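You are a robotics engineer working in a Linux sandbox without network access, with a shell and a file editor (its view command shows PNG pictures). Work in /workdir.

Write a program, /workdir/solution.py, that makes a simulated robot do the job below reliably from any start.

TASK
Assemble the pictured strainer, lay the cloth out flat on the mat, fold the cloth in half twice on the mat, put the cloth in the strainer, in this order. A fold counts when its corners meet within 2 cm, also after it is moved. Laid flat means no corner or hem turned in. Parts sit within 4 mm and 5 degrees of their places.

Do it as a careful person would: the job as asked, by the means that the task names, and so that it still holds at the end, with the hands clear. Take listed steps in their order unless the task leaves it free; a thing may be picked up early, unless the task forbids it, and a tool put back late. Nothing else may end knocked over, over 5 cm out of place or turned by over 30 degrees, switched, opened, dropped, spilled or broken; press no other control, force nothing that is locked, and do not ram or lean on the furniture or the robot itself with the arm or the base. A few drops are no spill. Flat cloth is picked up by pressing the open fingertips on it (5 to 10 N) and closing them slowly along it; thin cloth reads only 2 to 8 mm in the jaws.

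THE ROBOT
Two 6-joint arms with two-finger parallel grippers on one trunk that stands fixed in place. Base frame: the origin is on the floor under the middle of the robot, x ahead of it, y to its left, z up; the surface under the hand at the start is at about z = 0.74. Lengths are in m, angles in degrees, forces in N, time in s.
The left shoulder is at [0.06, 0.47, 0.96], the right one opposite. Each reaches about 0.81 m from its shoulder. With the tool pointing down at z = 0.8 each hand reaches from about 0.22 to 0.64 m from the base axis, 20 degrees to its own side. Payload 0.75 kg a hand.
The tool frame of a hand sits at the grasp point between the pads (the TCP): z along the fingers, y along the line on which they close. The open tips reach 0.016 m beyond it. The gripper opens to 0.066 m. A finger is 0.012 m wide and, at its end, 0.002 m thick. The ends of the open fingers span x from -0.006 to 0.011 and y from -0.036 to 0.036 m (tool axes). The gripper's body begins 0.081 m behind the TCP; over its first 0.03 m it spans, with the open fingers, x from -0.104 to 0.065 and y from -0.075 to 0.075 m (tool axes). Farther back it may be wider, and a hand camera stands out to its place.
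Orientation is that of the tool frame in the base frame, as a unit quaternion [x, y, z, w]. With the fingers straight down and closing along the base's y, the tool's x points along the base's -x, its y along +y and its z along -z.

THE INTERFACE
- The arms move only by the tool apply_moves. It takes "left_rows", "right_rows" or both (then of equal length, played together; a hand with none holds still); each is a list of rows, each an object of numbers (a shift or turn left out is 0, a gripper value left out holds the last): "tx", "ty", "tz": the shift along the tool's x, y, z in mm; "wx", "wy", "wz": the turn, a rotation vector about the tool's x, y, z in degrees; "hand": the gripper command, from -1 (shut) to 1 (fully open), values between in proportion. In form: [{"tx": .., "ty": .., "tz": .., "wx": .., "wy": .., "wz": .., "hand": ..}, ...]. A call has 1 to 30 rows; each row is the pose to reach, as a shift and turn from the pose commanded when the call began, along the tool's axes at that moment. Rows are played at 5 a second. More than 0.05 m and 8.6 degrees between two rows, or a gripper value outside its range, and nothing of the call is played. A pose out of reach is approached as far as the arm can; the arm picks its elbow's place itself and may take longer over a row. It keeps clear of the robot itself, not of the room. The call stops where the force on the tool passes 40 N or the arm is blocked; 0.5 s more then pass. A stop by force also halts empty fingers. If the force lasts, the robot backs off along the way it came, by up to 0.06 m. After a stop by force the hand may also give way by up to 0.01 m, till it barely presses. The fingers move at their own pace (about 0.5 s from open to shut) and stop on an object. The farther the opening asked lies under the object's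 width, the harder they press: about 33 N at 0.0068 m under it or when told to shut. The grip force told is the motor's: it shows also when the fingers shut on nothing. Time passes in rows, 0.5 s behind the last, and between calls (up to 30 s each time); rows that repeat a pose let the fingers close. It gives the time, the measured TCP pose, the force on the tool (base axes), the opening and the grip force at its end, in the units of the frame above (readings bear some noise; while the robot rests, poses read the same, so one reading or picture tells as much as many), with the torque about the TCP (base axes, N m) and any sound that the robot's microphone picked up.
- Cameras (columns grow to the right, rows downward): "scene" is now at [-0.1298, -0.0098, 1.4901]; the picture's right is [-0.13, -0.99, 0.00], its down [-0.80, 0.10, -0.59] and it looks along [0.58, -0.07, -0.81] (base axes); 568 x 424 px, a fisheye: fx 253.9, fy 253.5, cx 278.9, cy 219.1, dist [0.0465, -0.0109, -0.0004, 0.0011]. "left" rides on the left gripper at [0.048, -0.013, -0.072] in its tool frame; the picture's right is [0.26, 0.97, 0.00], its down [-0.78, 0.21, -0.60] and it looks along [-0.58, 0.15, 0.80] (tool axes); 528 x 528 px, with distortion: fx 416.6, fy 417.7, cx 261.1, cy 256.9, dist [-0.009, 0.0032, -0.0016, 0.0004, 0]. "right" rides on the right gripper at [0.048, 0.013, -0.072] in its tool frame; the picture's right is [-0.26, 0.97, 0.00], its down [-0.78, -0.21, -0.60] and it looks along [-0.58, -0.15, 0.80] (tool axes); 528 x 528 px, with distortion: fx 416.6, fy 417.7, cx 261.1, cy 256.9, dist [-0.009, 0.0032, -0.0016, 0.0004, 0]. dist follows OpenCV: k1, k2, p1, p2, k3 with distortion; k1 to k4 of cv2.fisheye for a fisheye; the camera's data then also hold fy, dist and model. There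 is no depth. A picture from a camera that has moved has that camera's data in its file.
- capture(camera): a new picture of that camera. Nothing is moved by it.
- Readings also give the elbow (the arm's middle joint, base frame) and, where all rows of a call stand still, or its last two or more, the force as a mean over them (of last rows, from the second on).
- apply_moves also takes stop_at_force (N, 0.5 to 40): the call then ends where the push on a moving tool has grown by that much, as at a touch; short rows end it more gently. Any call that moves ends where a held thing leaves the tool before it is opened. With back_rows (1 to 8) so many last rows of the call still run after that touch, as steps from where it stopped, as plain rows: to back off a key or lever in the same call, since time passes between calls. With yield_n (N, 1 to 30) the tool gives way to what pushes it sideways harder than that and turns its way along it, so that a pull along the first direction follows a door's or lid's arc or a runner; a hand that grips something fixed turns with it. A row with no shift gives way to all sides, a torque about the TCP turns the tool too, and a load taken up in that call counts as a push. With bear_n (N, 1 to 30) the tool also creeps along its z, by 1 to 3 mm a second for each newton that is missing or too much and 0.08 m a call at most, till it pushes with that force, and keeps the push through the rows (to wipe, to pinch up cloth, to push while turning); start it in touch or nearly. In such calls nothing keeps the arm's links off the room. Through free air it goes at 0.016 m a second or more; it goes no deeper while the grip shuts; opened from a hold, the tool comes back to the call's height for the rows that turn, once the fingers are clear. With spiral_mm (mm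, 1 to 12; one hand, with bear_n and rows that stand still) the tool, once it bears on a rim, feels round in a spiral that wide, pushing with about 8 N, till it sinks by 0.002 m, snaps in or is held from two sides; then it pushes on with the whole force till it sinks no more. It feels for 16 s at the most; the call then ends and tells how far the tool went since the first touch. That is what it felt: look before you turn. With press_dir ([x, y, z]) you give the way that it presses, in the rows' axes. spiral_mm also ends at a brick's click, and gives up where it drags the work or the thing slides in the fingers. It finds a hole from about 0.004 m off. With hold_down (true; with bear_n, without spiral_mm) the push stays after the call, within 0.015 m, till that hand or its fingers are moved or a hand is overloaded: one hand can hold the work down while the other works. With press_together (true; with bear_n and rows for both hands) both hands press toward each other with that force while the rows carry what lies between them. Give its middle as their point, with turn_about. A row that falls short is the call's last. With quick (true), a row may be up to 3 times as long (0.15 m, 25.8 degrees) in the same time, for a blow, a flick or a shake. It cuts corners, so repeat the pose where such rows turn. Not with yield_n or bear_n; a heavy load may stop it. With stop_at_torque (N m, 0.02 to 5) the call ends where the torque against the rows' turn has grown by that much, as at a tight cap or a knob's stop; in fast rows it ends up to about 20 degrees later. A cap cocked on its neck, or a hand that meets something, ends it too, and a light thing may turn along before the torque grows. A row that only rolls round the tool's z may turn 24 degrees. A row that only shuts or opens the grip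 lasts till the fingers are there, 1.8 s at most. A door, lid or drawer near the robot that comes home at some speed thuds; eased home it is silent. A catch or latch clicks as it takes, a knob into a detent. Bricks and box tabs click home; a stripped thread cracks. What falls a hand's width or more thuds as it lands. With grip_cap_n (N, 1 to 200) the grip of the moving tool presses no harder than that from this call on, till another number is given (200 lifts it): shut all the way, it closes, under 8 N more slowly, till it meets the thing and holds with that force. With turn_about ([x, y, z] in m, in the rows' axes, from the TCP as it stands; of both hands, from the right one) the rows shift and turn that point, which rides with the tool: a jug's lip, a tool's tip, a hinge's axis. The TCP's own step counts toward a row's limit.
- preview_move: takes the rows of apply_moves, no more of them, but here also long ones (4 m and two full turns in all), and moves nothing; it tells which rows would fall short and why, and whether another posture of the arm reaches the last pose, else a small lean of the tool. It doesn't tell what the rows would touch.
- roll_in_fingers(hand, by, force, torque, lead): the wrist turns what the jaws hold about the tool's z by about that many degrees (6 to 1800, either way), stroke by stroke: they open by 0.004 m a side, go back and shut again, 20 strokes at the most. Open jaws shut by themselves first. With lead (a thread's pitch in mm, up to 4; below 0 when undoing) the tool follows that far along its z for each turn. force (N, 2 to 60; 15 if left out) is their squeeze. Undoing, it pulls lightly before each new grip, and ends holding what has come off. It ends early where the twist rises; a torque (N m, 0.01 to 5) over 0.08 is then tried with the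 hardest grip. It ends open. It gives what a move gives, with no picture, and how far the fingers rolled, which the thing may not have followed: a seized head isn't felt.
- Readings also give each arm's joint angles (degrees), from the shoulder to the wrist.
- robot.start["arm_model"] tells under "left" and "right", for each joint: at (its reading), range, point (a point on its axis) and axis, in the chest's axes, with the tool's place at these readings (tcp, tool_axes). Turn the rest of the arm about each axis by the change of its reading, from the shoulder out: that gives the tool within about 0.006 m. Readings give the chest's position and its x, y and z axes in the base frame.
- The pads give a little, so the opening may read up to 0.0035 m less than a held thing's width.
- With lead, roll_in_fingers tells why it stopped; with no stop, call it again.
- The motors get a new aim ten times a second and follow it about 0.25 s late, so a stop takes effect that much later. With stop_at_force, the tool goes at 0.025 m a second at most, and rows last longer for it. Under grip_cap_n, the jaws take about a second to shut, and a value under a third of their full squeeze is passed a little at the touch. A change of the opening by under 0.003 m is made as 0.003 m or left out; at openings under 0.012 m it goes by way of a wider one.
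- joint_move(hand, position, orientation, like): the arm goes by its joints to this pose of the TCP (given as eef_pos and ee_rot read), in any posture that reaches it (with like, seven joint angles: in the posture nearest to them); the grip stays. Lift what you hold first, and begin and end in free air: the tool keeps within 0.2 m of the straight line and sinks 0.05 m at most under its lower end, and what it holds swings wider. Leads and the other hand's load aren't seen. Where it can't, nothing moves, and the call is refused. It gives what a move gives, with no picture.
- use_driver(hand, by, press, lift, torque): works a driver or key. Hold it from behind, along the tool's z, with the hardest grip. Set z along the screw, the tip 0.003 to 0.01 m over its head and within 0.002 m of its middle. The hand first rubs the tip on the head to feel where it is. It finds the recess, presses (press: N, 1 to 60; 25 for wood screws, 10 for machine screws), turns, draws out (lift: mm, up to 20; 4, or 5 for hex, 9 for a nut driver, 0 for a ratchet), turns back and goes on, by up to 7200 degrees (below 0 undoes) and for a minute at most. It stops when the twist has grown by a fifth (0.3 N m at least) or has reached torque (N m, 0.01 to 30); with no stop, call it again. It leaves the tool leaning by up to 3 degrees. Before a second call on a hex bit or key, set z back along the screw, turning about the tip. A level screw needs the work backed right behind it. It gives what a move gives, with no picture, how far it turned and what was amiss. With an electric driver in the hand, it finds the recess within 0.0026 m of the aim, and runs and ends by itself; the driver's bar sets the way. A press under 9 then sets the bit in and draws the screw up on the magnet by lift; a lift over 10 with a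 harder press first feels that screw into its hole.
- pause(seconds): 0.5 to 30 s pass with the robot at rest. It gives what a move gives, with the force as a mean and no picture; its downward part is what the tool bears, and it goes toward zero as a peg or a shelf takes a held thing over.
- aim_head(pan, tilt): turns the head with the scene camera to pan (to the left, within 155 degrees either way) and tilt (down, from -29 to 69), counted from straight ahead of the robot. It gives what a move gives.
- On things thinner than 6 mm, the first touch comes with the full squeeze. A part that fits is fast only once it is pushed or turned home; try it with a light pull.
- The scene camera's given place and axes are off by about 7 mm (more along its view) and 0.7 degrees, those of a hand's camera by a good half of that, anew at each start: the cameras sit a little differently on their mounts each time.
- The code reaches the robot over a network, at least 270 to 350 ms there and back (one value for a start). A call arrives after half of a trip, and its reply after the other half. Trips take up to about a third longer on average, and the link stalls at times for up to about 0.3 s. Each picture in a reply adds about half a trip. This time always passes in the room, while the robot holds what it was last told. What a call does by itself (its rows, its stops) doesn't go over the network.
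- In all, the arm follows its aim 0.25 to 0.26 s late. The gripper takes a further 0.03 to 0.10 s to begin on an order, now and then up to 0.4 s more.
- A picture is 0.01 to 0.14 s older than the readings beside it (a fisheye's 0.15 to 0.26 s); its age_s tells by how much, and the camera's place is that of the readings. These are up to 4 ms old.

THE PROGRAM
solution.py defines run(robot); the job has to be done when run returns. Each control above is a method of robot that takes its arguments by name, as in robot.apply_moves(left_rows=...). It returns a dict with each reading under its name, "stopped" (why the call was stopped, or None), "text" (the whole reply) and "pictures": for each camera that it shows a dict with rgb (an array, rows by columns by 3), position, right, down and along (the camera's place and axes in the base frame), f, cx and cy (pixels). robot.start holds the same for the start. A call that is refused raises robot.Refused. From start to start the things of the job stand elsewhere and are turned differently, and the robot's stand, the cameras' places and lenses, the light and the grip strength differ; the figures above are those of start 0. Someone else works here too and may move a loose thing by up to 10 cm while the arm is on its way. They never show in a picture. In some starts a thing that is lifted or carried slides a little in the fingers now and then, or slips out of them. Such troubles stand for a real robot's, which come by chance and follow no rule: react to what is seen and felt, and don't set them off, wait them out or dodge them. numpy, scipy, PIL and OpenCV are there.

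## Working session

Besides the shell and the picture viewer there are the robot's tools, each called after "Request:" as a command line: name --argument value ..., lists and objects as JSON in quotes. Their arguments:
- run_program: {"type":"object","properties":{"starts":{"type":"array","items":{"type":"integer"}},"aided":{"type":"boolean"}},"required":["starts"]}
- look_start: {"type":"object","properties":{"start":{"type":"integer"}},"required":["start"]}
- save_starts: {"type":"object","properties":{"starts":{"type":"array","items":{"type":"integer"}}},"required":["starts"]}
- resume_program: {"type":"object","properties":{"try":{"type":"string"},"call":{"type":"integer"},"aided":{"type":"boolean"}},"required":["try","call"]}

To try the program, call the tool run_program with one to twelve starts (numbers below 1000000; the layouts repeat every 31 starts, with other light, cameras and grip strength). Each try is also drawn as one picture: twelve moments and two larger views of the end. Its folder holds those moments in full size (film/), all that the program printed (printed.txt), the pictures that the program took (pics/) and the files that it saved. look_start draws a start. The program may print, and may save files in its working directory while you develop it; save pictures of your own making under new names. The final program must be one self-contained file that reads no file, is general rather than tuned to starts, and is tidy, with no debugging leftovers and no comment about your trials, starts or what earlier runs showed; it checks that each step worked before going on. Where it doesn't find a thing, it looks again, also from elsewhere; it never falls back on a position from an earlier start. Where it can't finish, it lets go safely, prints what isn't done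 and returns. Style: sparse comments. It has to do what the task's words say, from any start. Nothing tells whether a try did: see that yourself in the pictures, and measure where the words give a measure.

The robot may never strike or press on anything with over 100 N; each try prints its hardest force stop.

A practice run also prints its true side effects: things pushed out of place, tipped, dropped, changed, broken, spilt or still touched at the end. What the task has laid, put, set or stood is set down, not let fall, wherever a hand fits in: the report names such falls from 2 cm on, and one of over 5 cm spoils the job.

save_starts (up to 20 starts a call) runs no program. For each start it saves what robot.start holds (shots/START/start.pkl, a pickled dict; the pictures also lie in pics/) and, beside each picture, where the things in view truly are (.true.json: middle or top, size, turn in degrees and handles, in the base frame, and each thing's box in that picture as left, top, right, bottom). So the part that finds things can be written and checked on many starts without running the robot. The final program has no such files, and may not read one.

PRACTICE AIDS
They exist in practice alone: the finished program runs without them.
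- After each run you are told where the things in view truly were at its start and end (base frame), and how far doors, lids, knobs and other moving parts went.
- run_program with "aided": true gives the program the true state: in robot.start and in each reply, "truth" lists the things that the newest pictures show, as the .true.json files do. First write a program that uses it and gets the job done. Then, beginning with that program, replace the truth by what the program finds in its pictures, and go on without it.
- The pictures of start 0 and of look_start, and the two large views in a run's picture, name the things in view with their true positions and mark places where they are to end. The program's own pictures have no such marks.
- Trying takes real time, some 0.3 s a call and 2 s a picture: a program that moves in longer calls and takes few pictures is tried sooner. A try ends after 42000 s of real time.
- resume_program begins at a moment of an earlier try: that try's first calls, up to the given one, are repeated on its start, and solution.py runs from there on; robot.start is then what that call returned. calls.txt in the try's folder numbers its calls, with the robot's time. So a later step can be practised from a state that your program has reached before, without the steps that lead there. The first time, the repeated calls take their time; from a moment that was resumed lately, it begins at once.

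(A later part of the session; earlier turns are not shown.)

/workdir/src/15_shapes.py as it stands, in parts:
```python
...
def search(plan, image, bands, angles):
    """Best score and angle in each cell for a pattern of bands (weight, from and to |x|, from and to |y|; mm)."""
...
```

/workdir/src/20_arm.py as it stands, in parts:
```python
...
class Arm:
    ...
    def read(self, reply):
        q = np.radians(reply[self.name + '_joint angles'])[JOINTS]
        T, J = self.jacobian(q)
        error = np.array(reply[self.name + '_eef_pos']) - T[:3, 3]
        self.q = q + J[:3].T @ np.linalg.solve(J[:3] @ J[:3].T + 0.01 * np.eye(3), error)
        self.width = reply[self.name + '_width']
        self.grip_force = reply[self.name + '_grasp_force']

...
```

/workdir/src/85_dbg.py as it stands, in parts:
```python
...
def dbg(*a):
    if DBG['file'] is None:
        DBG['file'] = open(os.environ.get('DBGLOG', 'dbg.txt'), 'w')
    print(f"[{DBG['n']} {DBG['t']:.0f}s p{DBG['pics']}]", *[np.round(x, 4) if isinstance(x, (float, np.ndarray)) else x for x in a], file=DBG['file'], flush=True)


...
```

```bash
cd /workdir && cat > sumr.py <<'E'
"""sumr.py RUN [starts]: one line per cloth step"""
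import sys,glob,re
run=sys.argv[1]
ds=[f'runs/{run}_start{s}' for s in sys.argv[2:]] or sorted(glob.glob(f'runs/{run}_start*'),key=lambda d:int(d.split('start')[1]))
for d in ds:
    L=open(d+'/dbg.txt').read().split('\n'); line=''
    print('==',d)
    for l in L:
        m=re.match(r'\[(\d+) (\d+)s p(\d+)\] (.*)',l)
        if not m: continue
        n,t,p,x=m.groups(); w=x.split()
        if w[0]=='STATE':
            if line: print(line)
            line=f"{n}/p{p} open {w[2]}"
        elif w[0]=='CORNER': line+=f" C{w[1][0]} off{w[-2]}"
        elif w[0]=='HEM': line+=f" H{w[1]}R{w[2]}"
        elif w[0]=='hem': line+=' (%s %s %s)'%(w[1][:4],w[2][:3],re.search(r'\[(\d+, \d+)\]',x)[1])
        elif w[0]=='pinched': line+=' P'+'/'.join(str(round(float(v)*1000,1)) for v in re.findall(r"', ([\d.e-]+),",x))
        elif w[0]=='kite': line+=f" kite{w[2]}"
        elif w[0]=='tip': line+=' tip'+re.search(r'off (\d+) ([\d.]{3,4})',x)[0][3:]
        elif w[0]=='stretched': line+=f' str{w[1][:5]}>{w[2][:5]}'
        elif w[0]=='STEP': line+=' '+w[2][0]
        elif w[0]=='STOPPED': line+=' STOP:'+('arm' if 'other arm' in x else 'slip' if 'left the tool' in x else x[8:60])
        elif w[0] in('TROUBLE','NO'): line+=' !'+x[8:40]
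        elif w[0] in('FLAT','FOLD1','FOLD2','STOWED','MOVED'): print(line); line=f'{n}/p{p} '+x[:110]
    print(line)
E
python3 sumr.py 019
```

```text
== runs/019_start0
305/p70 open 0.27 Cl off6 P1.8 kite0.42 tip 1 0.35 P2.1 str0.295>0.332 T
331/p73 open 0.45 Cl off23 P6.8 kite0.3 tip 54 0.23 P2.1 str0.218>0.251 T
358/p76 open 0.62 H1R1 (7.38 3.3 26, 1) (7.44 5.7 52, 124) P2.3/2.6 T
375/p78 open 0.78 H2R2 (8.64 5.5 12, 1) (11.3 3.3 36, 0) P2.1/2.3 T
392/p80 open 0.88 H3R0 (5.57 8.1 4, 8) (8.89 8.4 27, 8) (8.89 inf 8, 27) (9.09 6.4 4, 7) (9.09 inf 7, 4) P2.1/2.3 T
411/p84 open 0.73 H0R2 (6.93 6.0 14, 30) P1.8/2.1 T
428/p86 open 0.85 Cl off1 P1.8 kite0.38 tip 18 0.29 P2.1 str0.241>0.284 T
456/p89 open 0.5 Cl off9 P8.3 kite0.44 tip 41 0.20 F
477/p94 open 0.46 H1R0 (11.7 4.9 1, 3) P8.3/1.8 T
493/p96 open 0.76 H2R1 (8.83 9.3 11, 17) (8.83 inf 17, 11) P2.1/2.6 T
511/p98 open 0.85 H3R2 (9.28 7.6 15, 8) (10.0 6.6 9, 8) (10.0 inf 8, 9) (11.2 7.1 37, 9) P1.8/1.8 T
530/p102 open 0.89 H0R1 (6.88 5.8 5, 10) (7.80 inf 3, 10) (7.80 inf 10, 3) P3.1/2.1 T
547/p104 open 0.96
547/p104 FLAT open 0.96 top 0.767 [[302, 147, 4], [292, -110, 10], [556, -139, 8], [563, 114, 23]] sides [257 266 254 2 P2.3/1.8
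568/p109 FOLD1 open 0.51 gaps [([15, 28, -2], 8), ([-3, 34, -23], 1)] most 286 [[442, 119, 1], [451, -139, 8], [436, -1 P8.8/2.3
589/p114 FOLD2 open 0.25 gaps [([11, 16, 10], 11), ([-7, -4, 30], 37)] most 44 [[448, 115, 11], [449, 84, 7], [437, 99, P6.2
607/p118 MOVED open 0.22 gaps [([5, 19, -19], 1), ([-7, -9, 0], 1)] most 40 [[446, 69, 1], [443, 39, 1], [436, 30, 1],  P3.1
624/p122 MOVED open 0.22 gaps [([-9, 35, 0], 1), ([1, 11, 28], 29)] most 42 [[436, 89, 1], [445, 54, 1], [434, 47, 1],  P2.9
643/p126 STOWED open 0.41 gaps [] most 306 [[308, -425, 85], [346, -402, 86], [538, -222, 78], [458, -280, 59]]
== runs/019_start1
 STOP:slip
512/p95 open 0.31 Cl off2 P2.6 kite0.42 tip 3 0.30 P6.3 str0.255>0.294 T
539/p98 open 0.48 Cl off2 P1.5 kite0.49 tip 29 0.30 P2.2 str0.267>0.305 T
565/p101 open 0.61 H2R2 (7.30 6.3 0, 6) (8.64 8.9 42, 127) P2.2/2.2 T
582/p103 open 0.86 H3R0 (4.05 inf 4, 0) (6.25 inf 4, 22) (6.25 inf 22, 4) (10.5 7.5 22, 3) P4.1/0.0 P2.2 T
604/p105 open 0.66 Cl off1 P2.2 kite0.28 tip 46 0.21 F
622/p108 open 0.29 Cl off60 P3.0 kite0.27 tip 22 0.21 F
639/p111 open 0.28 Cl off53 P2.2 kite0.41 tip 55 0.25 F
660/p116 open 0.42 H0R2 (12.5 inf 96, 64) !no hem of the cloth is in reach F
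668/p120 open 0.42 Cl off23 P2.2 kite0.38 tip 5 0.27 P2.2 str0.229>0.264 T
695/p123 open 0.42 Cl off2 P1.9 kite0.56 tip 42 0.32 P2.2 str0.306>0.344 T
723/p126 open 0.46 Cl off1 P2.2 kite0.29 tip 5 0.23 F
744/p131 open 0.32
== runs/019_start2
200/p49 open 0.27 Cl off2 P1.1 P1.1 kite0.46 tip 1 0.35 P2.2 str0.296>0.341 T
232/p52 open 0.44 Cl off5 P1.8 kite0.4 tip 21 0.29 F
254/p57 open 0.41 H3R0 (12.9 inf 10, 86) !no hem of the cloth is in reach F
258/p59 open 0.41 Cl off86 P2.2 kite0.42 tip 0 0.24 F
275/p62 open 0.44 H0R2 (11.7 inf 88, 0) !no hem of the cloth is in reach F
279/p64 open 0.44 Cl off93 P1.8 kite0.39 tip 2 0.25 P1.8 str0.208>0.254 T
306/p67 open 0.61 Cl off1 P2.2 kite0.4 tip 5 0.27 F
327/p72 open 0.41 H1R0 (9.65 7.0 6, 4) P1.8/1.8 T
343/p74 open 0.95 H2R1 (6.19 6.0 0, 16) (6.19 12. 16, 0) (6.83 3.3 3, 0) P2.2/2.2 T
360/p76 open 0.87 H3R2 (4.61 7.7 2, 5) (4.61 11. 5, 2) (5.34 7.4 10, 5) (8.37 3.9 15, 2) P2.2/1.8 STOP:left hand out of reach, approached as far as the arm F
381/p78 open 0.68 H0R1 (9.94 6.4 36, 6) P0.0/1.4 P1.8 T
405/p80 open 0.98
405/p80 FLAT open 0.98 top 0.76 [[283, -139, 7], [300, 118, 16], [568, 111, 1], [546, -144, 8]] sides [257 269 256 263 P2.2/2.2
425/p85 FOLD1 open 0.52 gaps [([-3, -13, 12], 21), ([-18, -12, 6], 7)] most 271 [[301, -148, 7], [303, 110, 21], [306, STOP:right hand out of reach, approached as far as the ar
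437/p87 FOLD2 open 0.52 gaps [([-6, -271, -2], 7), ([15, -246, -20], 1)] most 271 [[301, -148, 7], [303, 110, 21], [30
437/p87 open 0.52 H1R2 (3.31 5.2 131, 124) (5.88 3.3 2, 2) P2.5/2.2 T
454/p89 open 0.43 H2R0 (4.46 3.3 86, 90) (4.47 3.3 86, 90) (4.93 5.4 2, 8) P6.5/3.6 T
471/p91 open 0.45 Cl off98 P2.2 kite0.39 tip 1 0.27 F
491/p96 open 0.41 H3R1 (6.24 inf 56, 101) !no hem of the cloth is in reach F
495/p98 open 0.41 Cl off56 P2.9 kite0.37 tip 10 0.26 F
512/p101 open 0.38 Cl off8 P2.2 kite0.49 tip 37 0.27 F
535/p106 open 0.5 H0R0 (11.7 5.3 18, 102) P3.2/1.8 T
550/p108 open 0.53 H1R1 (12.2 3.3 1, 61) P1.4/7.6 T
567/p110 open 0.39 Cl off3 P2.2 kite0.37 tip 54 0.27 P6.8 str0.212>0.249 T
595/p113 open 0.76
== runs/019_start3
275/p60 open 0.29 Cl off104 P0.0 P2.7 kite0.35 tip 2 0.29 P2.4 str0.226>0.263 T
308/p63 open 0.67 H0R2 (4.46 3.8 0, 3) (4.51 3.8 1, 3) P2.2/2.2 T
324/p65 open 0.95 H1R0 (5.68 6.7 3, 3) (5.68 inf 3, 3) (6.51 3.6 3, 1) (7.05 6.8 3, 16) P3.0/3.6 T
341/p67 open 0.77 H2R1 (6.22 6.0 3, 14) P2.2/2.1 T
359/p69 open 0.86 H3R2 (5.02 4.0 25, 18) (6.26 7.8 10, 10) P4.1/2.3 T
374/p71 open 0.87 Cl off11 P1.9 kite0.41 tip 63 0.26 P0.0 P7.3 str0.195>0.229 T
410/p74 open 0.42 H0R1 (12.1 5.8 13, 39) P1.5/0.0 P1.9 T
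434/p76 open 0.68 H1R2 (8.08 3.5 13, 72) (9.11 6.4 1, 13) (9.11 11. 13, 1) P2.2/2.5 T
452/p78 open 0.69 H2R0 (7.10 3.6 15, 71) (8.41 6.8 1, 28) P4.0/2.4 T
467/p80 open 0.6 Cl off1 P2.5 kite0.39 tip 37 0.26 P2.1 str0.216>0.257 T
496/p83 open 0.46 Cl off11 P8.9 STOP:slip F
512/p85 open 0.27 Cl off44 P2.0 kite0.35 tip 1 0.27 P2.4 str0.212>0.249 T
539/p88 open 0.57 H3R1 (12.2 7.9 42, 47) P2.5/2.1 T
558/p92 open 0.28 Cl off22 P2.4 kite0.39 tip 2 0.26 P1.6 str0.198>0.236 T
== runs/019_start4
250/p58 open 0.28 Cl off4 P2.0 kite0.37 tip 1 0.32 P2.0 str0.256>0.296 T
279/p61 open 0.52 H1R0 (5.76 5.7 1, 3) P2.9/2.0 T
296/p63 open 0.94 H2R1 (4.43 6.6 8, 1) (5.58 6.2 1, 1) (5.58 12. 1, 1) (6.96 8.4 8, 4) (6.96 inf 4, 8) P2.7/2.1 T
313/p65 open 0.96 H3R2 (4.54 6.4 9, 3) (4.54 inf 3, 9) (6.11 6.6 9, 8) P4.1/1.3 P2.9 STOP:right hand out of reach, approached as far as the ar F
340/p67 open 0.7 H0R1 (11.5 3.4 2, 6) P2.2/1.8 T
357/p69 open 0.96
357/p69 FLAT open 0.96 top 0.763 [[289, -150, 7], [286, 114, 11], [550, 126, 9], [552, -126, 19]] sides [264 264 252 2 P2.0/2.4
377/p74 FOLD1 open 0.5 gaps [([11, -28, -24], 3), ([4, -6, -9], 14)] most 274 [[441, -155, 3], [436, 113, 14], [432, 1 P4.1/3.6
400/p81 FOLD2 open 0.27 gaps [([17, 34, 18], 19), ([5, 0, 10], 12)] most 42 [[448, -43, 2], [453, -43, 12], [450, -33, P2.9
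422/p87 MOVED open 0.24 gaps [([162, 126, -10], 15), ([-54, 32, -11], 34)] most 217 [[280, -152, 25], [268, -155, 34], P2.8
440/p91 MOVED open 0.26 gaps [([-122, -168, 16], 17), ([-8, -9, 27], 44)] most 208 [[373, -98, 17], [365, -108, 44], [
440/p91 open 0.26 Cl off44 P3.1 kite0.28 tip 6 0.26 F
461/p96 open 0.29 Cl off4 P2.4 kite0.37 tip 2 0.27 F
479/p99 open 0.38 Cl off7 P2.1 kite0.45 tip 16 0.28 P1.7 str0.256>0.301 T
506/p102 open 0.51 H1R2 (9.36 6.4 3, 27) (11.2 9.6 58, 90) P2.4/0.0 P2.0 T
531/p104 open 0.82 H2R0 (6.43 5.4 17, 3) (8.57 7.6 17, 2) (8.57 inf 2, 17) (8.72 3.2 2, 10) P2.0/2.1 T
549/p106 open 0.97 H3R1 (5.97 8.1 8, 12) (7.25 7.0 1, 12) (7.25 18. 12, 1) (9.28 6.8 8, 9) (9.28 inf 9, 8) P0.0/6.4 P2.9 T
577/p110 open 0.73 H0R0 (5.68 5.5 32, 18) (6.81 9.7 152, 234) STOP:slip P6.0/7.1 F
595/p114 open 0.77 Cl off4 P2.1 kite0.33 tip 25 0.24 P1.8 str0.202>0.242 T
623/p117 open 0.32
== runs/019_start5
549/p104 open 0.22 Cl off2 P6.7 kite0.38 tip 65 0.22 P1.6 str0.155>0.199 T
576/p107 open 0.33 Cl off1 P0.0 P0.0 F
594/p109 open 0.34 Cl off92 P1.9 kite0.37 tip 42 0.27 P1.9 str0.241>0.265 T
621/p112 open 0.44 Cl off5 P2.2 kite0.43 tip 6 0.34 P2.2 str0.287>0.330 T
648/p115 open 0.4 H2R1 (10.2 3.5 3, 15) P6.7/2.6 T
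666/p117 open 0.83 H3R2 (6.27 7.4 8, 15) P8.0/1.6 T
682/p119 open 0.86 H0R1 (4.93 5.6 4, 15) (6.82 4.5 4, 5) (6.82 11. 5, 4) P2.2/6.4 T
701/p121 open 0.97 Cl off2 P8.6 kite0.34 tip 2 0.25 P2.9 str0.190>0.216 T
729/p124 open 0.32 Cl off69 P9.0 kite0.38 tip 7 0.24 P2.2 str0.202>0.250 T
758/p127 open 0.5
== runs/019_start6
430/p87 open 0.23 Cl off1 P2.5 kite0.4 tip 26 0.29 P1.9 str0.237>0.274 T
456/p90 open 0.47 H3R2 (9.70 5.6 42, 1) (10.2 5.3 1, 15) P3.2/6.0 STOP:right hand out of reach, approached as far as the ar F
475/p92 open 0.37 Cl off7 P2.4 kite0.43 tip 2 0.27 P1.6 str0.207>0.255 T
504/p95 open 0.37 Cl off50 P3.1 kite0.26 tip 5 0.23 F
525/p100 open 0.27 Cl off68 P8.0 kite0.3 tip 12 0.21 F
542/p103 open 0.35 Cl off86 P2.5 kite0.35 tip 4 0.22 P5.3 str0.203>0.251 T
568/p106 open 0.54 Cl off2 P2.4 kite0.35 tip 23 0.25 P1.9 str0.216>0.252 T
596/p109 open 0.62 H0R1 (10.5 3.5 2, 12) P2.3/2.3 T
617/p113 open 0.88 H1R2 (4.16 6.2 16, 3) (4.16 inf 3, 16) (4.19 6.2 16, 4) (4.19 inf 4, 16) (4.30 6.2 16, 4) (4.30 inf 4, 16) P2.0/2.2 T
635/p115 open 0.97
635/p115 FLAT open 0.97 top 0.759 [[574, 138, 3], [309, 130, 1], [315, -141, 8], [583, -135, 2]] sides [265 271 268 273 P2.4/2.1
656/p120 FOLD1 open 0.49 gaps [([3, -5, -9], 4), ([-6, 2, -7], 1)] most 276 [[449, 110, 8], [443, 112, 1], [446, -164,  P5.1/5.0
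677/p125 FOLD2 open 0.26 gaps [([-5, 11, 0], 2), ([0, 26, 6], 7)] most 26 [[452, 82, 7], [454, 77, 2], [459, 66, 2], [4 P7.4
695/p129 MOVED open 0.25 gaps [([-26, -39, -5], 1), ([5, -13, 0], 1)] most 47 [[468, 74, 6], [470, 63, 1], [475, 50, 1] P7.4
712/p133 MOVED open 0.23 gaps [([-27, -29, -12], 1), ([-3, -22, -4], 1)] most 41 [[464, 92, 13], [459, 93, 5], [457, 71 P5.5
730/p137 STOWED open 0.21 gaps [] most 44 [[480, -278, 65], [473, -279, 59], [469, -306, 59], [457, -316, 61]]
== runs/019_start7
280/p63 open 0.25 Cl off3 P2.5 kite0.33 tip 3 0.31 P5.2 str0.239>0.282 T
306/p66 open 0.44 H0R1 (10.2 3.6 3, 20) P2.9/2.0 T
324/p68 open 0.5 H1R2 (6.97 5.1 3, 2) (6.97 inf 2, 3) (8.33 3.3 2, 7) P10.4/2.4 T
346/p72 open 0.49 Cl off1 P3.8 kite0.27 tip 7 0.19 F
368/p77 open 0.29 Cl off0 P9.7 kite0.4 tip 0 0.32 P2.2 str0.270>0.309 T
395/p80 open 0.48 Cl off9 P2.8 kite0.38 tip 11 0.31 P2.5 str0.243>0.273 T
422/p83 open 0.43 Cl off9 P2.4 kite0.33 tip 5 0.30 P2.8 str0.227>0.265 T
451/p86 open 0.42 H2R0 (8.58 6.8 8, 25) P2.4/0.0 P0.0 P0.0 F
476/p88 open 0.42 Cl off13 P2.5 kite0.52 tip 49 0.28 P2.1 str0.226>0.268 T
504/p91 open 0.55 Cl off20 P2.2 kite0.38 tip 51 0.27 P2.3 str0.258>0.304 T
530/p94 open 0.41 H3R1 (10.9 4.7 23, 2) P2.4/2.3 T
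547/p96 open 0.64 Cl off56 P2.0 kite0.39 tip 2 0.26 P2.3 str0.247>0.278 T
574/p99 open 0.53 H0R0 (8.64 12. 60, 78) P0.0/0.0 P0.0/1.8 P1.9 F
602/p101 open 0.54 H1R1 (9.14 12. 43, 73) (10.9 5.4 5, 11) P2.4/2.9 T
== runs/019_start8
445/p89 open 0.35 Cl off1 P1.9 kite0.68 tip 1 0.35 P1.9 str0.303>0.342 T
470/p92 open 0.55 H1R2 (3.99 3.3 3, 1) P1.6/2.4 T
488/p94 open 0.97
488/p94 FLAT open 0.97 top 0.758 [[566, 126, 1], [557, -148, 1], [293, -130, 5], [292, 140, 5]] sides [274 265 270 274 P1.9/1.9
508/p99 FOLD1 open 0.51 gaps [([-5, 5, 2], 3), ([-5, 4, 6], 8)] most 281 [[310, 114, 1], [305, -162, 2], [300, -158, 8 STOP:left hand out of reach, approached as far as the arm STOP:left hand out of reach, approached as far as the arm STOP:left hand out of reach, approached as far as the arm
521/p101 FOLD2 open 0.51 gaps [([-6, -276, 1], 2), ([-6, -277, 5], 8)] most 281 [[310, 114, 1], [305, -162, 2], [300, -
521/p101 open 0.51 H2R0 (5.67 3.3 0, 3) (6.35 5.3 137, 135) P2.4/2.2 T
538/p103 open 0.88 H3R1 (3.21 8.1 3, 0) (5.28 7.8 1, 0) (5.28 inf 0, 1) P2.2/7.8 T
560/p107 open 0.79 H0R0 (4.40 5.4 1, 3) (6.22 3.3 46, 37) P0.0/1.9 P2.4 T
585/p109 open 0.86 H1R1 (5.90 5.5 0, 3) (6.15 3.2 23, 16) P3.8/2.7 T
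606/p113 open 0.81 Cl off3 P2.4 kite0.46 tip 1 0.36 P3.0 str0.306>0.346 T
633/p116 open 0.55 H2R2 (6.03 3.3 0, 5) P2.2/2.2 T
650/p118 open 0.89 H3R0 (5.20 3.8 1, 25) P1.9/3.0 T
668/p122 open 0.8 H0R2 (9.03 4.9 5, 1) (9.03 11. 1, 5) (9.85 6.2 5, 36) P7.0/1.4 STOP:slip F
688/p124 open 0.79 H1R0 (7.54 6.1 3, 28) P2.7/8.9
== runs/019_start9
275/p63 open 0.27 Cl off3 P2.1 kite0.49 tip 63 0.27 P2.7 str0.197>0.230 T
302/p66 open 0.33 Cl off1 P1.8 kite0.42 tip 15 0.31 P2.1 str0.255>0.297 T
330/p69 open 0.64 H2R0 (7.69 3.7 0, 11) P2.4/2.1 T
347/p71 open 0.84 H3R1 (6.23 7.4 14, 3) (6.94 7.2 14, 2) (6.94 inf 2, 14) P2.4/1.8 T
367/p75 open 0.82 H0R0 (9.35 5.4 8, 21) P1.8/1.5 T
385/p77 open 0.85 H1R1 (4.67 6.2 8, 6) (7.05 7.3 8, 24) (7.05 inf 24, 8) P1.8/2.4 T
402/p79 open 0.95 Cl off6 P2.7 kite0.48 tip 22 0.32 P1.8 str0.277>0.320 T
429/p82 open 0.55 H2R2 (10.5 4.4 17, 7) P2.7/2.4 T
446/p84 open 0.61 H3R0 (9.46 8.3 114, 13) (9.46 9.1 13, 114) (10.8 7.1 13, 23) P1.2/6.0 P0.0 P1.8 T
477/p86 open 0.47 Cl off4 P2.7 kite0.32 tip 77 0.20 P0.0 P8.7 str0.171>0.211 T
513/p89 open 0.5 Cl off98 P3.0 kite0.24 tip 28 0.13 F
534/p94 open 0.25 Cl off6 P2.4 kite0.41 tip 4 0.31 P1.5 str0.273>0.314 T
561/p97 open 0.55 H0R2 (7.55 3.5 7, 7) P2.4/7.8 T
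578/p99 open 0.83 H1R0 (9.59 3.3 3, 5) (10.4 5.5 10, 31) (10.9 6.0 10, 3) (10.9 inf 3, 10) P2.4/2.1 T
== runs/019_start10
231/p54 open 0.25 Cl off3 P2.4 kite0.52 tip 1 0.32 P2.4 str0.269>0.304 T
258/p57 open 0.48 H3R1 (3.09 4.2 0, 2) P2.4/2.4 T
274/p59 open 0.76 Cl off2 P2.1 kite0.47 tip 10 0.28 F
295/p64 open 0.48 Cl off11 P2.1 kite0.34 tip 1 0.30 P3.2 str0.235>0.278 T
323/p67 open 0.45 H0R0 (12.0 4.0 53, 2) (12.7 4.3 2, 16) P0.0/2.4 P0.0 P0.0 F
349/p69 open 0.46 Cl off3 P1.8 kite0.46 tip 69 0.30 P1.8 str0.253>0.294 T
377/p72 open 0.55 Cl off19 P1.8 kite0.47 tip 6 0.33 P2.1 str0.296>0.339 T
403/p75 open 0.46 H1R1 (10.8 5.4 25, 1) P2.4/2.4 T
420/p77 open 0.81 H2R2 (4.99 9.9 1, 12) (4.99 inf 12, 1) P2.4/2.4 T
436/p79 open 0.94 H3R0 (6.78 3.9 4, 1) (8.07 7.4 1, 16) (8.07 inf 16, 1) P6.3/2.4 T
450/p81 open 0.7 H0R2 (6.66 3.5 1, 1) P2.4/2.4 T
467/p83 open 0.89 Cl off2 P6.6 kite0.43 tip 17 0.26 P2.1 str0.224>0.266 T
496/p86 open 0.48 H1R0 (9.14 3.3 11, 2) P1.8/8.8 T
512/p88 open 0.86 H2R1 (6.71 5.5 7, 19) (8.03 3.3 1, 3) P1.8/2.8 T
== runs/019_start11
 STOP:slip
458/p92 open 0.23 Cl off0 P2.3 kite0.45 tip 40 0.28 P2.1 str0.216>0.249 T
484/p95 open 0.39 Cl off2 P2.3 kite0.28 tip 8 0.24 P1.7 str0.170>0.186 T
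513/p98 open 0.74 H0R0 (8.66 7.1 23, 6) (11.8 2.9 5, 53) P0.0/1.7 P0.0 P0.0 F
539/p100 open 0.73 H1R1 (5.99 6.5 16, 5) P1.3/2.7 P0.8 P0.0 F
565/p102 open 0.74 H2R2 (5.61 8.5 8, 9) (6.11 8.5 8, 11) (9.68 3.0 3, 53) P2.7/2.1 T
583/p104 open 0.98
583/p104 FLAT open 0.98 top 0.756 [[554, 124, 4], [289, 111, 4], [292, -159, 5], [563, -151, 1]] sides [265 270 271 275 STOP:slip P10.8/9.9
599/p106 FOLD1 open 0.93 gaps [([-263, -15, 4], 5), ([-237, -15, 1], 4)] most 373 [[536, 128, 3], [299, 113, 4], [297, 
599/p106 open 0.93 H3R0 (4.77 4.0 0, 1) (5.21 7.8 1, 2) (5.21 14. 2, 1) (6.69 7.1 6, 2) P2.7/2.5 T
614/p108 open 0.78 H0R2 (10.1 3.3 0, 4) P1.9/2.1 T
635/p112 open 0.86 H1R0 (6.00 5.4 6, 3) (8.58 4.4 0, 3) (8.58 11. 3, 0) P1.9/9.7 T
653/p114 open 0.96
653/p114 FLAT open 0.96 top 0.756 [[310, 117, 9], [568, 111, 11], [558, -164, 3], [299, -148, 9]] sides [258 275 260 26 P2.5/3.0
673/p119 FOLD1 open 0.51 gaps [([25, -11, -14], 1), ([-3, -4, -8], 3)] most 278 [[459, 101, 1], [434, 112, 15], [417, - P4.4/5.3 STOP:right hand out of reach, approached as far as the ar
696/p124 FOLD2 open 0.29 gaps [([49, -3, 13], 14), ([74, -25, 1], 2)] most 81 [[471, -31, 2], [441, -16, 14], [392, -13
696/p124 open 0.29 Cl off8 P2.7 kite0.29 tip 35 0.21 F
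718/p129 open 0.29
```

```bash
cd /workdir && wc -l src/*.py exp/e5.py && cat src/75_steps.py
```

```text
   219 src/10_core.py
   143 src/15_shapes.py
   369 src/20_arm.py
   135 src/30_calibration.py
   132 src/40_parts.py
   345 src/50_assembly.py
   140 src/60_cloth_vision.py
   256 src/70_cloth.py
   272 src/75_steps.py
   200 src/85_dbg.py
    62 exp/e5.py
  2273 total


# ---------------------------------------------------------------- spreading, folding and stowing the cloth

VARIANT = dict(hem=0, hem_release=0, way=180, opening=0.04, release=0, two=0, two_opening=0.05, two_press=10, two_release=0, stow=0)  # DBG
RELEASES = [dict(opening=0.05), dict(opening=0.024, sweep=0.035), dict(opening=0.016, sweep=0.028, lift=0.005), dict(opening=0.06, still=True)]  # DBG
# Where the fingertips meet, along the hem and inward from a corner (mm), the closing's angle from inward, opening and slide.
STYLES = [(14, 11, 0, 32, 0), (14, 16, 0, 40, 0), (16, 24, 0, 40, 0), (45, 9, 90, 40, 20)]


def landing(end, way, length, drag):
    """A way for the fingertips that lays hanging cloth down so that it trails behind them."""
    s = np.linspace(0, 1, 8)[:, None]
    return list(end - way * (length + drag) * (1 - s) + UP * length * (1 - 0.25 * s - 0.75 * s ** 2.5))


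def part(routes, first, end=None):
    return {arm: route[first:end] for arm, route in routes.items()}


class Laundry(Handling):
    def __init__(self, rig, mat, sieve):
        super().__init__(rig, mat, sieve)
        # The flat cloth's place: on the mat, and as far as it allows in both arms' reach.
        self.place = self.middle + [-0.02, np.clip(-0.4 * self.middle[1], -0.02, 0.01), 0]

    def on_mat(self, points, margin=0.0):
        return square_distance(self.mat, points).max() < MAT_HALF - margin

    def easy_turn(self, arm, point):
        """The turn about the vertical after which the wrist is in the middle of its range at point."""
        here = tips(arm.tool(arm.goal))
        yaw = heading(-upright(arm.tool(arm.goal))[1][:, 0])
        return arm.bearing(point) - arm.bearing(here) - wrap(yaw - arm.bearing(here))

    def lay(self, routes, way, style):
        """Follow the routes down to the mat and let go there."""
        if not self.carry(routes, step=0.018, lean=np.cross(-way, UP) * 30 * (style == 2)):
            return False
        dbg_cloth('laid', self, DBG.get('pairs')); dbg([(arm.name, int(norm(upright(arm.tool())[0])), mm(tips(arm.tool()) - routes[arm][-1])) for arm in routes], dbg_widths(self))  # DBG
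        options = dict(RELEASES[style])
        self.release(way * (not options.pop('still', False)), **options)
        return True

    # ------------------------------------------------------------ spreading

    def hang_by_corner(self, sight, skip):
        """Lift the cloth by a corner and draw it down leftward over the mat, so that the opposite corner trails."""
        rig = self.rig
        corners = sight.corners[skip:] + sight.corners[:skip]
        for arm, corner in itertools.product(rig.arms, corners):
            pinches = {arm: Pinch(corner.place + corner.inward * 0.015, heading(corner.inward) + 90, 0.042, slack=45)}
            cost, poses = self.choose(pinches)
            if cost < 8:
                break
        else:
            raise Failed('no corner of the cloth is in reach')
        dbg('CORNER', arm.name, corner.place, corner.doubt, 'off', dbg_off(self, corner.place), cost)  # DBG
        if not self.pinch(pinches, poses, tries=2):
            return False
        start, p = np.array([0.42, min(self.middle[1], -0.01), 1.13]), self.held_at()[arm]
        if arm is rig.right:
            start, end = start - [0.06, 0.08, 0.04], at([0.34, 0.13], MAT_TOP + 0.02)
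        else:
            end = at(start + [0, 0.36, 0], MAT_TOP + 0.02)
        inward = unit(at(start - p, 0))
        rising = [p + inward * 0.03 + UP * 0.11, at(p + inward * 0.11, 1.09), start]
        if not self.carry({arm: rising}, {arm: np.array([0, 0.6, 1]) * self.easy_turn(arm, start)}):
            return False
        rig.rest(1)
        return self.carry({arm: [start + [0, 0.02, -0.04], end]}, step=0.02) and arm is rig.left

    def open_out(self):
        """The right hand takes the hem near the trailing corner. Stretched and laid down, the cloth shows a whole hem."""
        rig, held = self.rig, self.held_at()[self.rig.left]
        sight = self.look(held - [0, 0.29, 0], 0.15)
        dbg_cloth('kite', self)  # DBG
        if not sight.found:
            return False
        tip = int(np.argmax(norm(sight.outline[:, :2] - held[:2])))
        walks = [sight.walk(tip, way * np.arange(160)) for way in (1, -1)]
        spot = min((walk[np.argmax(norm(walk - walk[0]) > 0.075)] for walk in walks), key=lambda p: p[0])
        inward = sight.inward(spot, 0.02)
        pinches = {rig.right: Pinch(spot + inward * 0.011, heading(inward), 0.032, slack=30, creep=0.006)}
        poses = self.choose(pinches)[1]
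        dbg('tip', sight.outline[tip], 'off', dbg_off(self, sight.outline[tip]), norm(sight.outline[tip] - held), 'spot', spot)  # DBG
        if not poses or not self.pinch(pinches, poses, tries=2):
            return False
        points = self.held_at()
        width, y = norm(points[rig.left] - points[rig.right]), self.middle[1] + 0.055

        def line(x, z, width):
            return {arm: np.array([x, y + arm.side * width / 2, z]) for arm in rig.arms}

        stages = [{arm: at(p - [0, arm.side * 0.02, 0], 0.83) for arm, p in points.items()}, line(0.35, 0.99, width - 0.04)]
        if not self.carry({arm: [stage[arm] for stage in stages] for arm in rig.arms}):
            return False
        if not self.carry({arm: [p] for arm, p in line(0.35, 0.99, width + 0.05).items()}, step=0.008):
            return False
        taut = tips(rig.left.tool())[1] - tips(rig.right.tool())[1]
        dbg('stretched', width, taut, dbg_widths(self))  # DBG
        stages = [line(0.33, 0.96, taut - 0.008), line(0.53, MAT_TOP + 0.014, taut - 0.008)]
        if not self.carry({arm: [stage[arm] for stage in stages] for arm in rig.arms}, step=0.02):
            return False
        self.release()
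        return True

    def hem_job(self, sight, a, b):
        """Pinches at the corners a (left hand) and b, and the way from there to hanging over the mat's far side."""
        rig, along = self.rig, unit(b.place - a.place)
        inward = np.cross(UP, along)
        inward *= np.sign(inward @ (sight.points.mean(0) - a.place))
        inset, depth, angle, opening, slide = np.array(STYLES[VARIANT['hem']]) / [1000, 1000, 1, 1000, 1000]
        pinches = {arm: Pinch(corner.place + along * arm.side * inset + inward * depth, heading(along * arm.side if angle else inward),
                              opening, slide, slack=45, creep=0.006) for arm, corner in zip(rig.arms, (a, b))}
        width = min(max(norm(b.place - a.place), 0.262), 0.272) - 2 * inset + 0.003
        middle, swing = (a.place + b.place) / 2 + inward * depth, wrap(-90 - heading(along))
        gathered = depth + opening / 2 * (angle == 0)
        path = landing(self.place + [gathered - SIDE / 2, 0, 0.008], toward(180), SIDE - gathered, 0.015)
        lifts = [middle + inward * 0.01 + UP * 0.04, at(middle + inward * 0.04, 0.87), at(middle * 0.6 + path[0] * 0.4, 0.96),
                 at(middle * 0.3 + path[0] * 0.7, 1.02), path[0] + UP * 0.035]
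        shares = [0, 0, 0.4, 0.8, 1] + [1] * len(path)
        widths = width - np.array([0.006, 0.02, 0.02, 0.01, 0] + [0] * len(path))
        routes = {arm: [p - spin(swing * s) @ along * arm.side * w / 2 for p, s, w in zip(lifts + path, shares, widths)] for arm in rig.arms}
        turns = dict.fromkeys(rig.arms, swing * np.array(shares))
        cost, poses = self.choose(pinches, routes, turns)
        return cost + abs(swing) / 60 + 2 * ((spin(swing) @ inward)[0] < 0), pinches, poses, routes, turns

    def lay_by_hem(self, sight, hems):
        """Lift the cloth by two neighbouring corners and lay it on the mat toward the robot."""
        best = np.inf,
        for doubt, a, b in hems:
            for pair in ((a, b), (b, a)):
                if doubt < best[0] and pair[0].place[1] > pair[1].place[1] - 0.08:
                    job = self.hem_job(sight, *pair)
                    dbg('hem', doubt, job[0], [dbg_off(self, c.place) for c in pair], [c.place[:2] for c in pair])  # DBG
                    best = min(best, (doubt + job[0] / 2,) + job[1:], key=lambda b: b[0])
        if best[0] == np.inf:
            raise Failed('no hem of the cloth is in reach')
        _, pinches, poses, routes, turns = best
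        if not (self.pinch(pinches, poses) and self.carry(part(routes, 0, 1)) and self.carry(part(routes, 1, 5), part(turns, 1, 5))):
            return False
        self.rig.rest(0.8)
        dbg_cloth('curtain', self); dbg(dbg_widths(self))  # DBG
        return self.lay(part(routes, 5), toward(180), VARIANT['hem_release'])

    def lies_flat(self, sight):
        if sight.area < 0.93:
            return False
        corners, sides, stray = sight.rectangle()
        dbg('flat?', sight.area, mm(sides[:3]), mm(sides[3:]), stray, [dbg_off(self, p) for p in corners], corners.mean(0) - self.place, heading(corners[3] + corners[2] - corners[0] - corners[1]))  # DBG
        return sides.min() > 0.256 and stray < 0.012 and self.on_mat(corners, -0.008)

    def spread(self, sight=None):
        """Lay the cloth flat on the mat; returns the sight of it."""
        hem_tries = misses = 0
        for _ in range(14):
            sight = sight or self.find()
            DBG['pairs'] = None; dbg_cloth('STATE', self); dbg_time()  # DBG
            if self.lies_flat(sight):
                return sight
            hems = [hem for hem in sight.hems() if hem[0] < 13]
            by_hem = hems and sight.area > 0.42 and hem_tries < (4 if sight.area > 0.7 else 2)
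            try:
                if by_hem:
                    hem_tries += 1
                    DBG['hems'] += 1; k = DBG['hems']; VARIANT.update(hem=k % 4, hem_release=(k + k // 4) % 3); dbg('HEM', VARIANT['hem'], VARIANT['hem_release'])  # DBG
                    done = self.lay_by_hem(sight, hems[:3])
                else:
                    hem_tries = 0
                    done = self.hang_by_corner(sight, misses % 3) and self.open_out()
                    misses = 0 if done else misses + 1
            except Failed as trouble:
                dbg('TROUBLE', trouble)  # DBG
                hem_tries, done = 4 if by_hem else 0, False
            dbg('STEP', 'hem' if by_hem else 'corner', done, dbg_widths(self))  # DBG
            if self.rig.holding:
                self.put_down()
            sight = self.find(self.place + [0, 0.03 * (not by_hem), 0] if done else sight.middle)
        raise Failed('the cloth could not be laid flat')

    # ------------------------------------------------------------ folding

    def hang_job(self, pinches, length, tail, way, swing=0.0, drag=0.04):
        """Cost, poses, routes and turns for lifting cloth that then hangs by length, and laying it along way from tail on."""
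        middle = np.mean([pinch.spot for pinch in pinches.values()], 0)
        path = landing(tail + way * length + UP * 0.009, way, length - 0.004, drag)
        top = path[0][2] + (0.015 if tail[2] < MAT_TOP + 0.01 else 0.05)
        lifts = [middle + UP * 0.04, at(middle, top), at(path[0], top)]
        shares = np.array([0, 0] + [1] * (len(path) + 1))
        routes = {arm: [p + spin(swing * s) @ (pinch.spot - middle) for p, s in zip(lifts + path, shares)] for arm, pinch in pinches.items()}
        turns = dict.fromkeys(pinches, swing * shares)
        cost, poses = self.choose(pinches, routes, turns)
        return cost + abs(swing) / 90, pinches, poses, routes, turns, way

    def fold_jobs(self, ends, insets, place, way, **pinch):
        """The ways of lifting the cloth along the line between the ends, so that both halves hang, and laying it down."""
        along = unit(ends[1] - ends[0])
        spots = [ends[0] + along * insets[0], ends[1] - along * insets[1]][:1 + (insets[1] > 0)]
        for arms in itertools.permutations(self.rig.arms, len(spots)):
            if len(spots) == 1 or (spots[0] - spots[1])[1] * arms[0].side > -0.04:
                pinches = {arm: Pinch(spot, heading(along) + 90, **pinch) for arm, spot in zip(arms, spots)}
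                swing = wrap(heading(way) + 90 - heading(along), 180)
                for swing in [swing] + [swing - 180 * np.sign(swing)] * bool(abs(swing) > 60):
                    offset = spin(swing) @ (np.mean(spots, 0) - np.mean(ends, 0))
                    yield self.hang_job(pinches, SIDE / 2 - pinch['opening'] / 2, place + offset - way * SIDE / 4, way, swing)

    def fold(self, jobs, release, least=FIRM):
        cost, pinches, poses, routes, turns, way = min(jobs, key=lambda job: job[0], default=[np.inf] * 6)
        if cost == np.inf:
            raise Failed('the hands do not reach across the cloth')
        dbg('fold plan', cost, [(arm.name, p.spot[:2], int(turns[arm][-1])) for arm, p in pinches.items()], heading(way))  # DBG
        crease = np.mean([p.spot for p in pinches.values()], 0); DBG['pairs'] = dbg_pairs(self, crease, list(pinches.values())[0].closing)  # DBG
        if not self.pinch(pinches, poses, least):
            return False
        dbg_cloth('gathered', self, DBG['pairs']); [self.rig.look(arm) for arm in pinches]  # DBG
        if not self.carry(part(routes, 0, 2), step=0.018):
            return False
        if not self.carry(part(routes, 2, 3), part(turns, 2, 3), step=0.018):
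            return False
        self.rig.rest(0.8)
        dbg_cloth('lifted', self, DBG['pairs']); dbg(dbg_widths(self), [tips(arm.tool()) for arm in pinches]); self.rig.look()  # DBG
        return self.lay(part(routes, 3), way, release)

    def strip_place(self, way):
        y = self.middle[1]
        if way % 180 == 0:
            return at([0.375, y - 0.025 if y > 0.075 or y < -0.025 else y + 0.025 if y < 0.025 else y - 0.015], MAT_TOP)
        if way % 90 == 0:
            return at([0.43, 0.05 if y > -0.025 else -0.05], MAT_TOP)
        return at([0.435, y + np.clip(-y, -0.02, 0.02)], MAT_TOP)

    def fold_once(self, sight):
        quad = sight.rectangle()[0]
        middles = (quad + np.roll(quad, -1, 0)) / 2
        way = VARIANT['way']
        self.folded = self.strip_place(way)
        self.way = self.first_way = toward(way)
        return self.fold(self.fold_jobs(middles[[3, 1]], (0.025, 0.025), self.folded, self.way, opening=VARIANT['opening']), VARIANT['release'])

    def fold_again(self, sight):
        quad = sight.quad()
        middles = sorted((quad + np.roll(quad, -1, 0)) / 2, key=lambda p: norm(p - quad.mean(0)))[:2]
        ends = sorted(middles, key=lambda p: p @ self.way)
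        self.folded = at([0.38, np.clip(-0.02, self.middle[1] - 0.09, self.middle[1] + 0.09)], MAT_TOP)
        insets = [(0.018, 0.018), (0.045, 0), (0.0675, 0)][VARIANT['two']]
        options = dict(opening=VARIANT['two_opening'], press=VARIANT['two_press'])
        ways = [toward(heading(ends[1] - ends[0]) + side) for side in (90, -90)]
        way = min(ways, key=lambda way: way @ [0.7, 1, 0])
        self.way = way
        return self.fold(self.fold_jobs(ends, insets, self.folded, way, **options), VARIANT['two_release'])

    # ------------------------------------------------------------ stowing

    def stow(self, sight, style, place):
        """Lay the folded cloth into the sieve."""
        arm, quad, way = self.rig.right, sight.quad(), self.way
        middle = quad.mean(0)
        crease = max((quad + np.roll(quad, -1, 0)) / 2, key=lambda p: p @ way)
        diagonal = unit(self.way + self.first_way) * (1 if style == 1 else -1)
        if style in (0, 4):
            pinch = Pinch(crease - way * 0.012, heading(-way), 0.056, press=10) if style == 0 else Pinch(crease - way * 0.035, heading(-way), 0.05, 0.025, 12, press=10)
            length, tail, drag = SIDE / 2 - 0.038, place - way * SIDE / 4, 0.02
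        elif style in (1, 2):
            pinch = Pinch(max(quad, key=lambda p: p @ diagonal) - diagonal * 0.022, heading(diagonal) + 90, 0.056, press=10)
            way = diagonal * np.sign(diagonal @ [-0.5, -1, 0])
            length, tail, drag = 0.168, place - way * 0.095, 0.015
        else:
            pinch = Pinch(middle, heading(way), 0.066, press=10)
            length, tail, drag = 0.036, place - way * 0.036, -0.035
        dbg('stow', style, place)  # DBG
        return self.fold([self.hang_job({arm: pinch}, length, tail, way, drag=drag)], 3 if style == 3 else 0)
```

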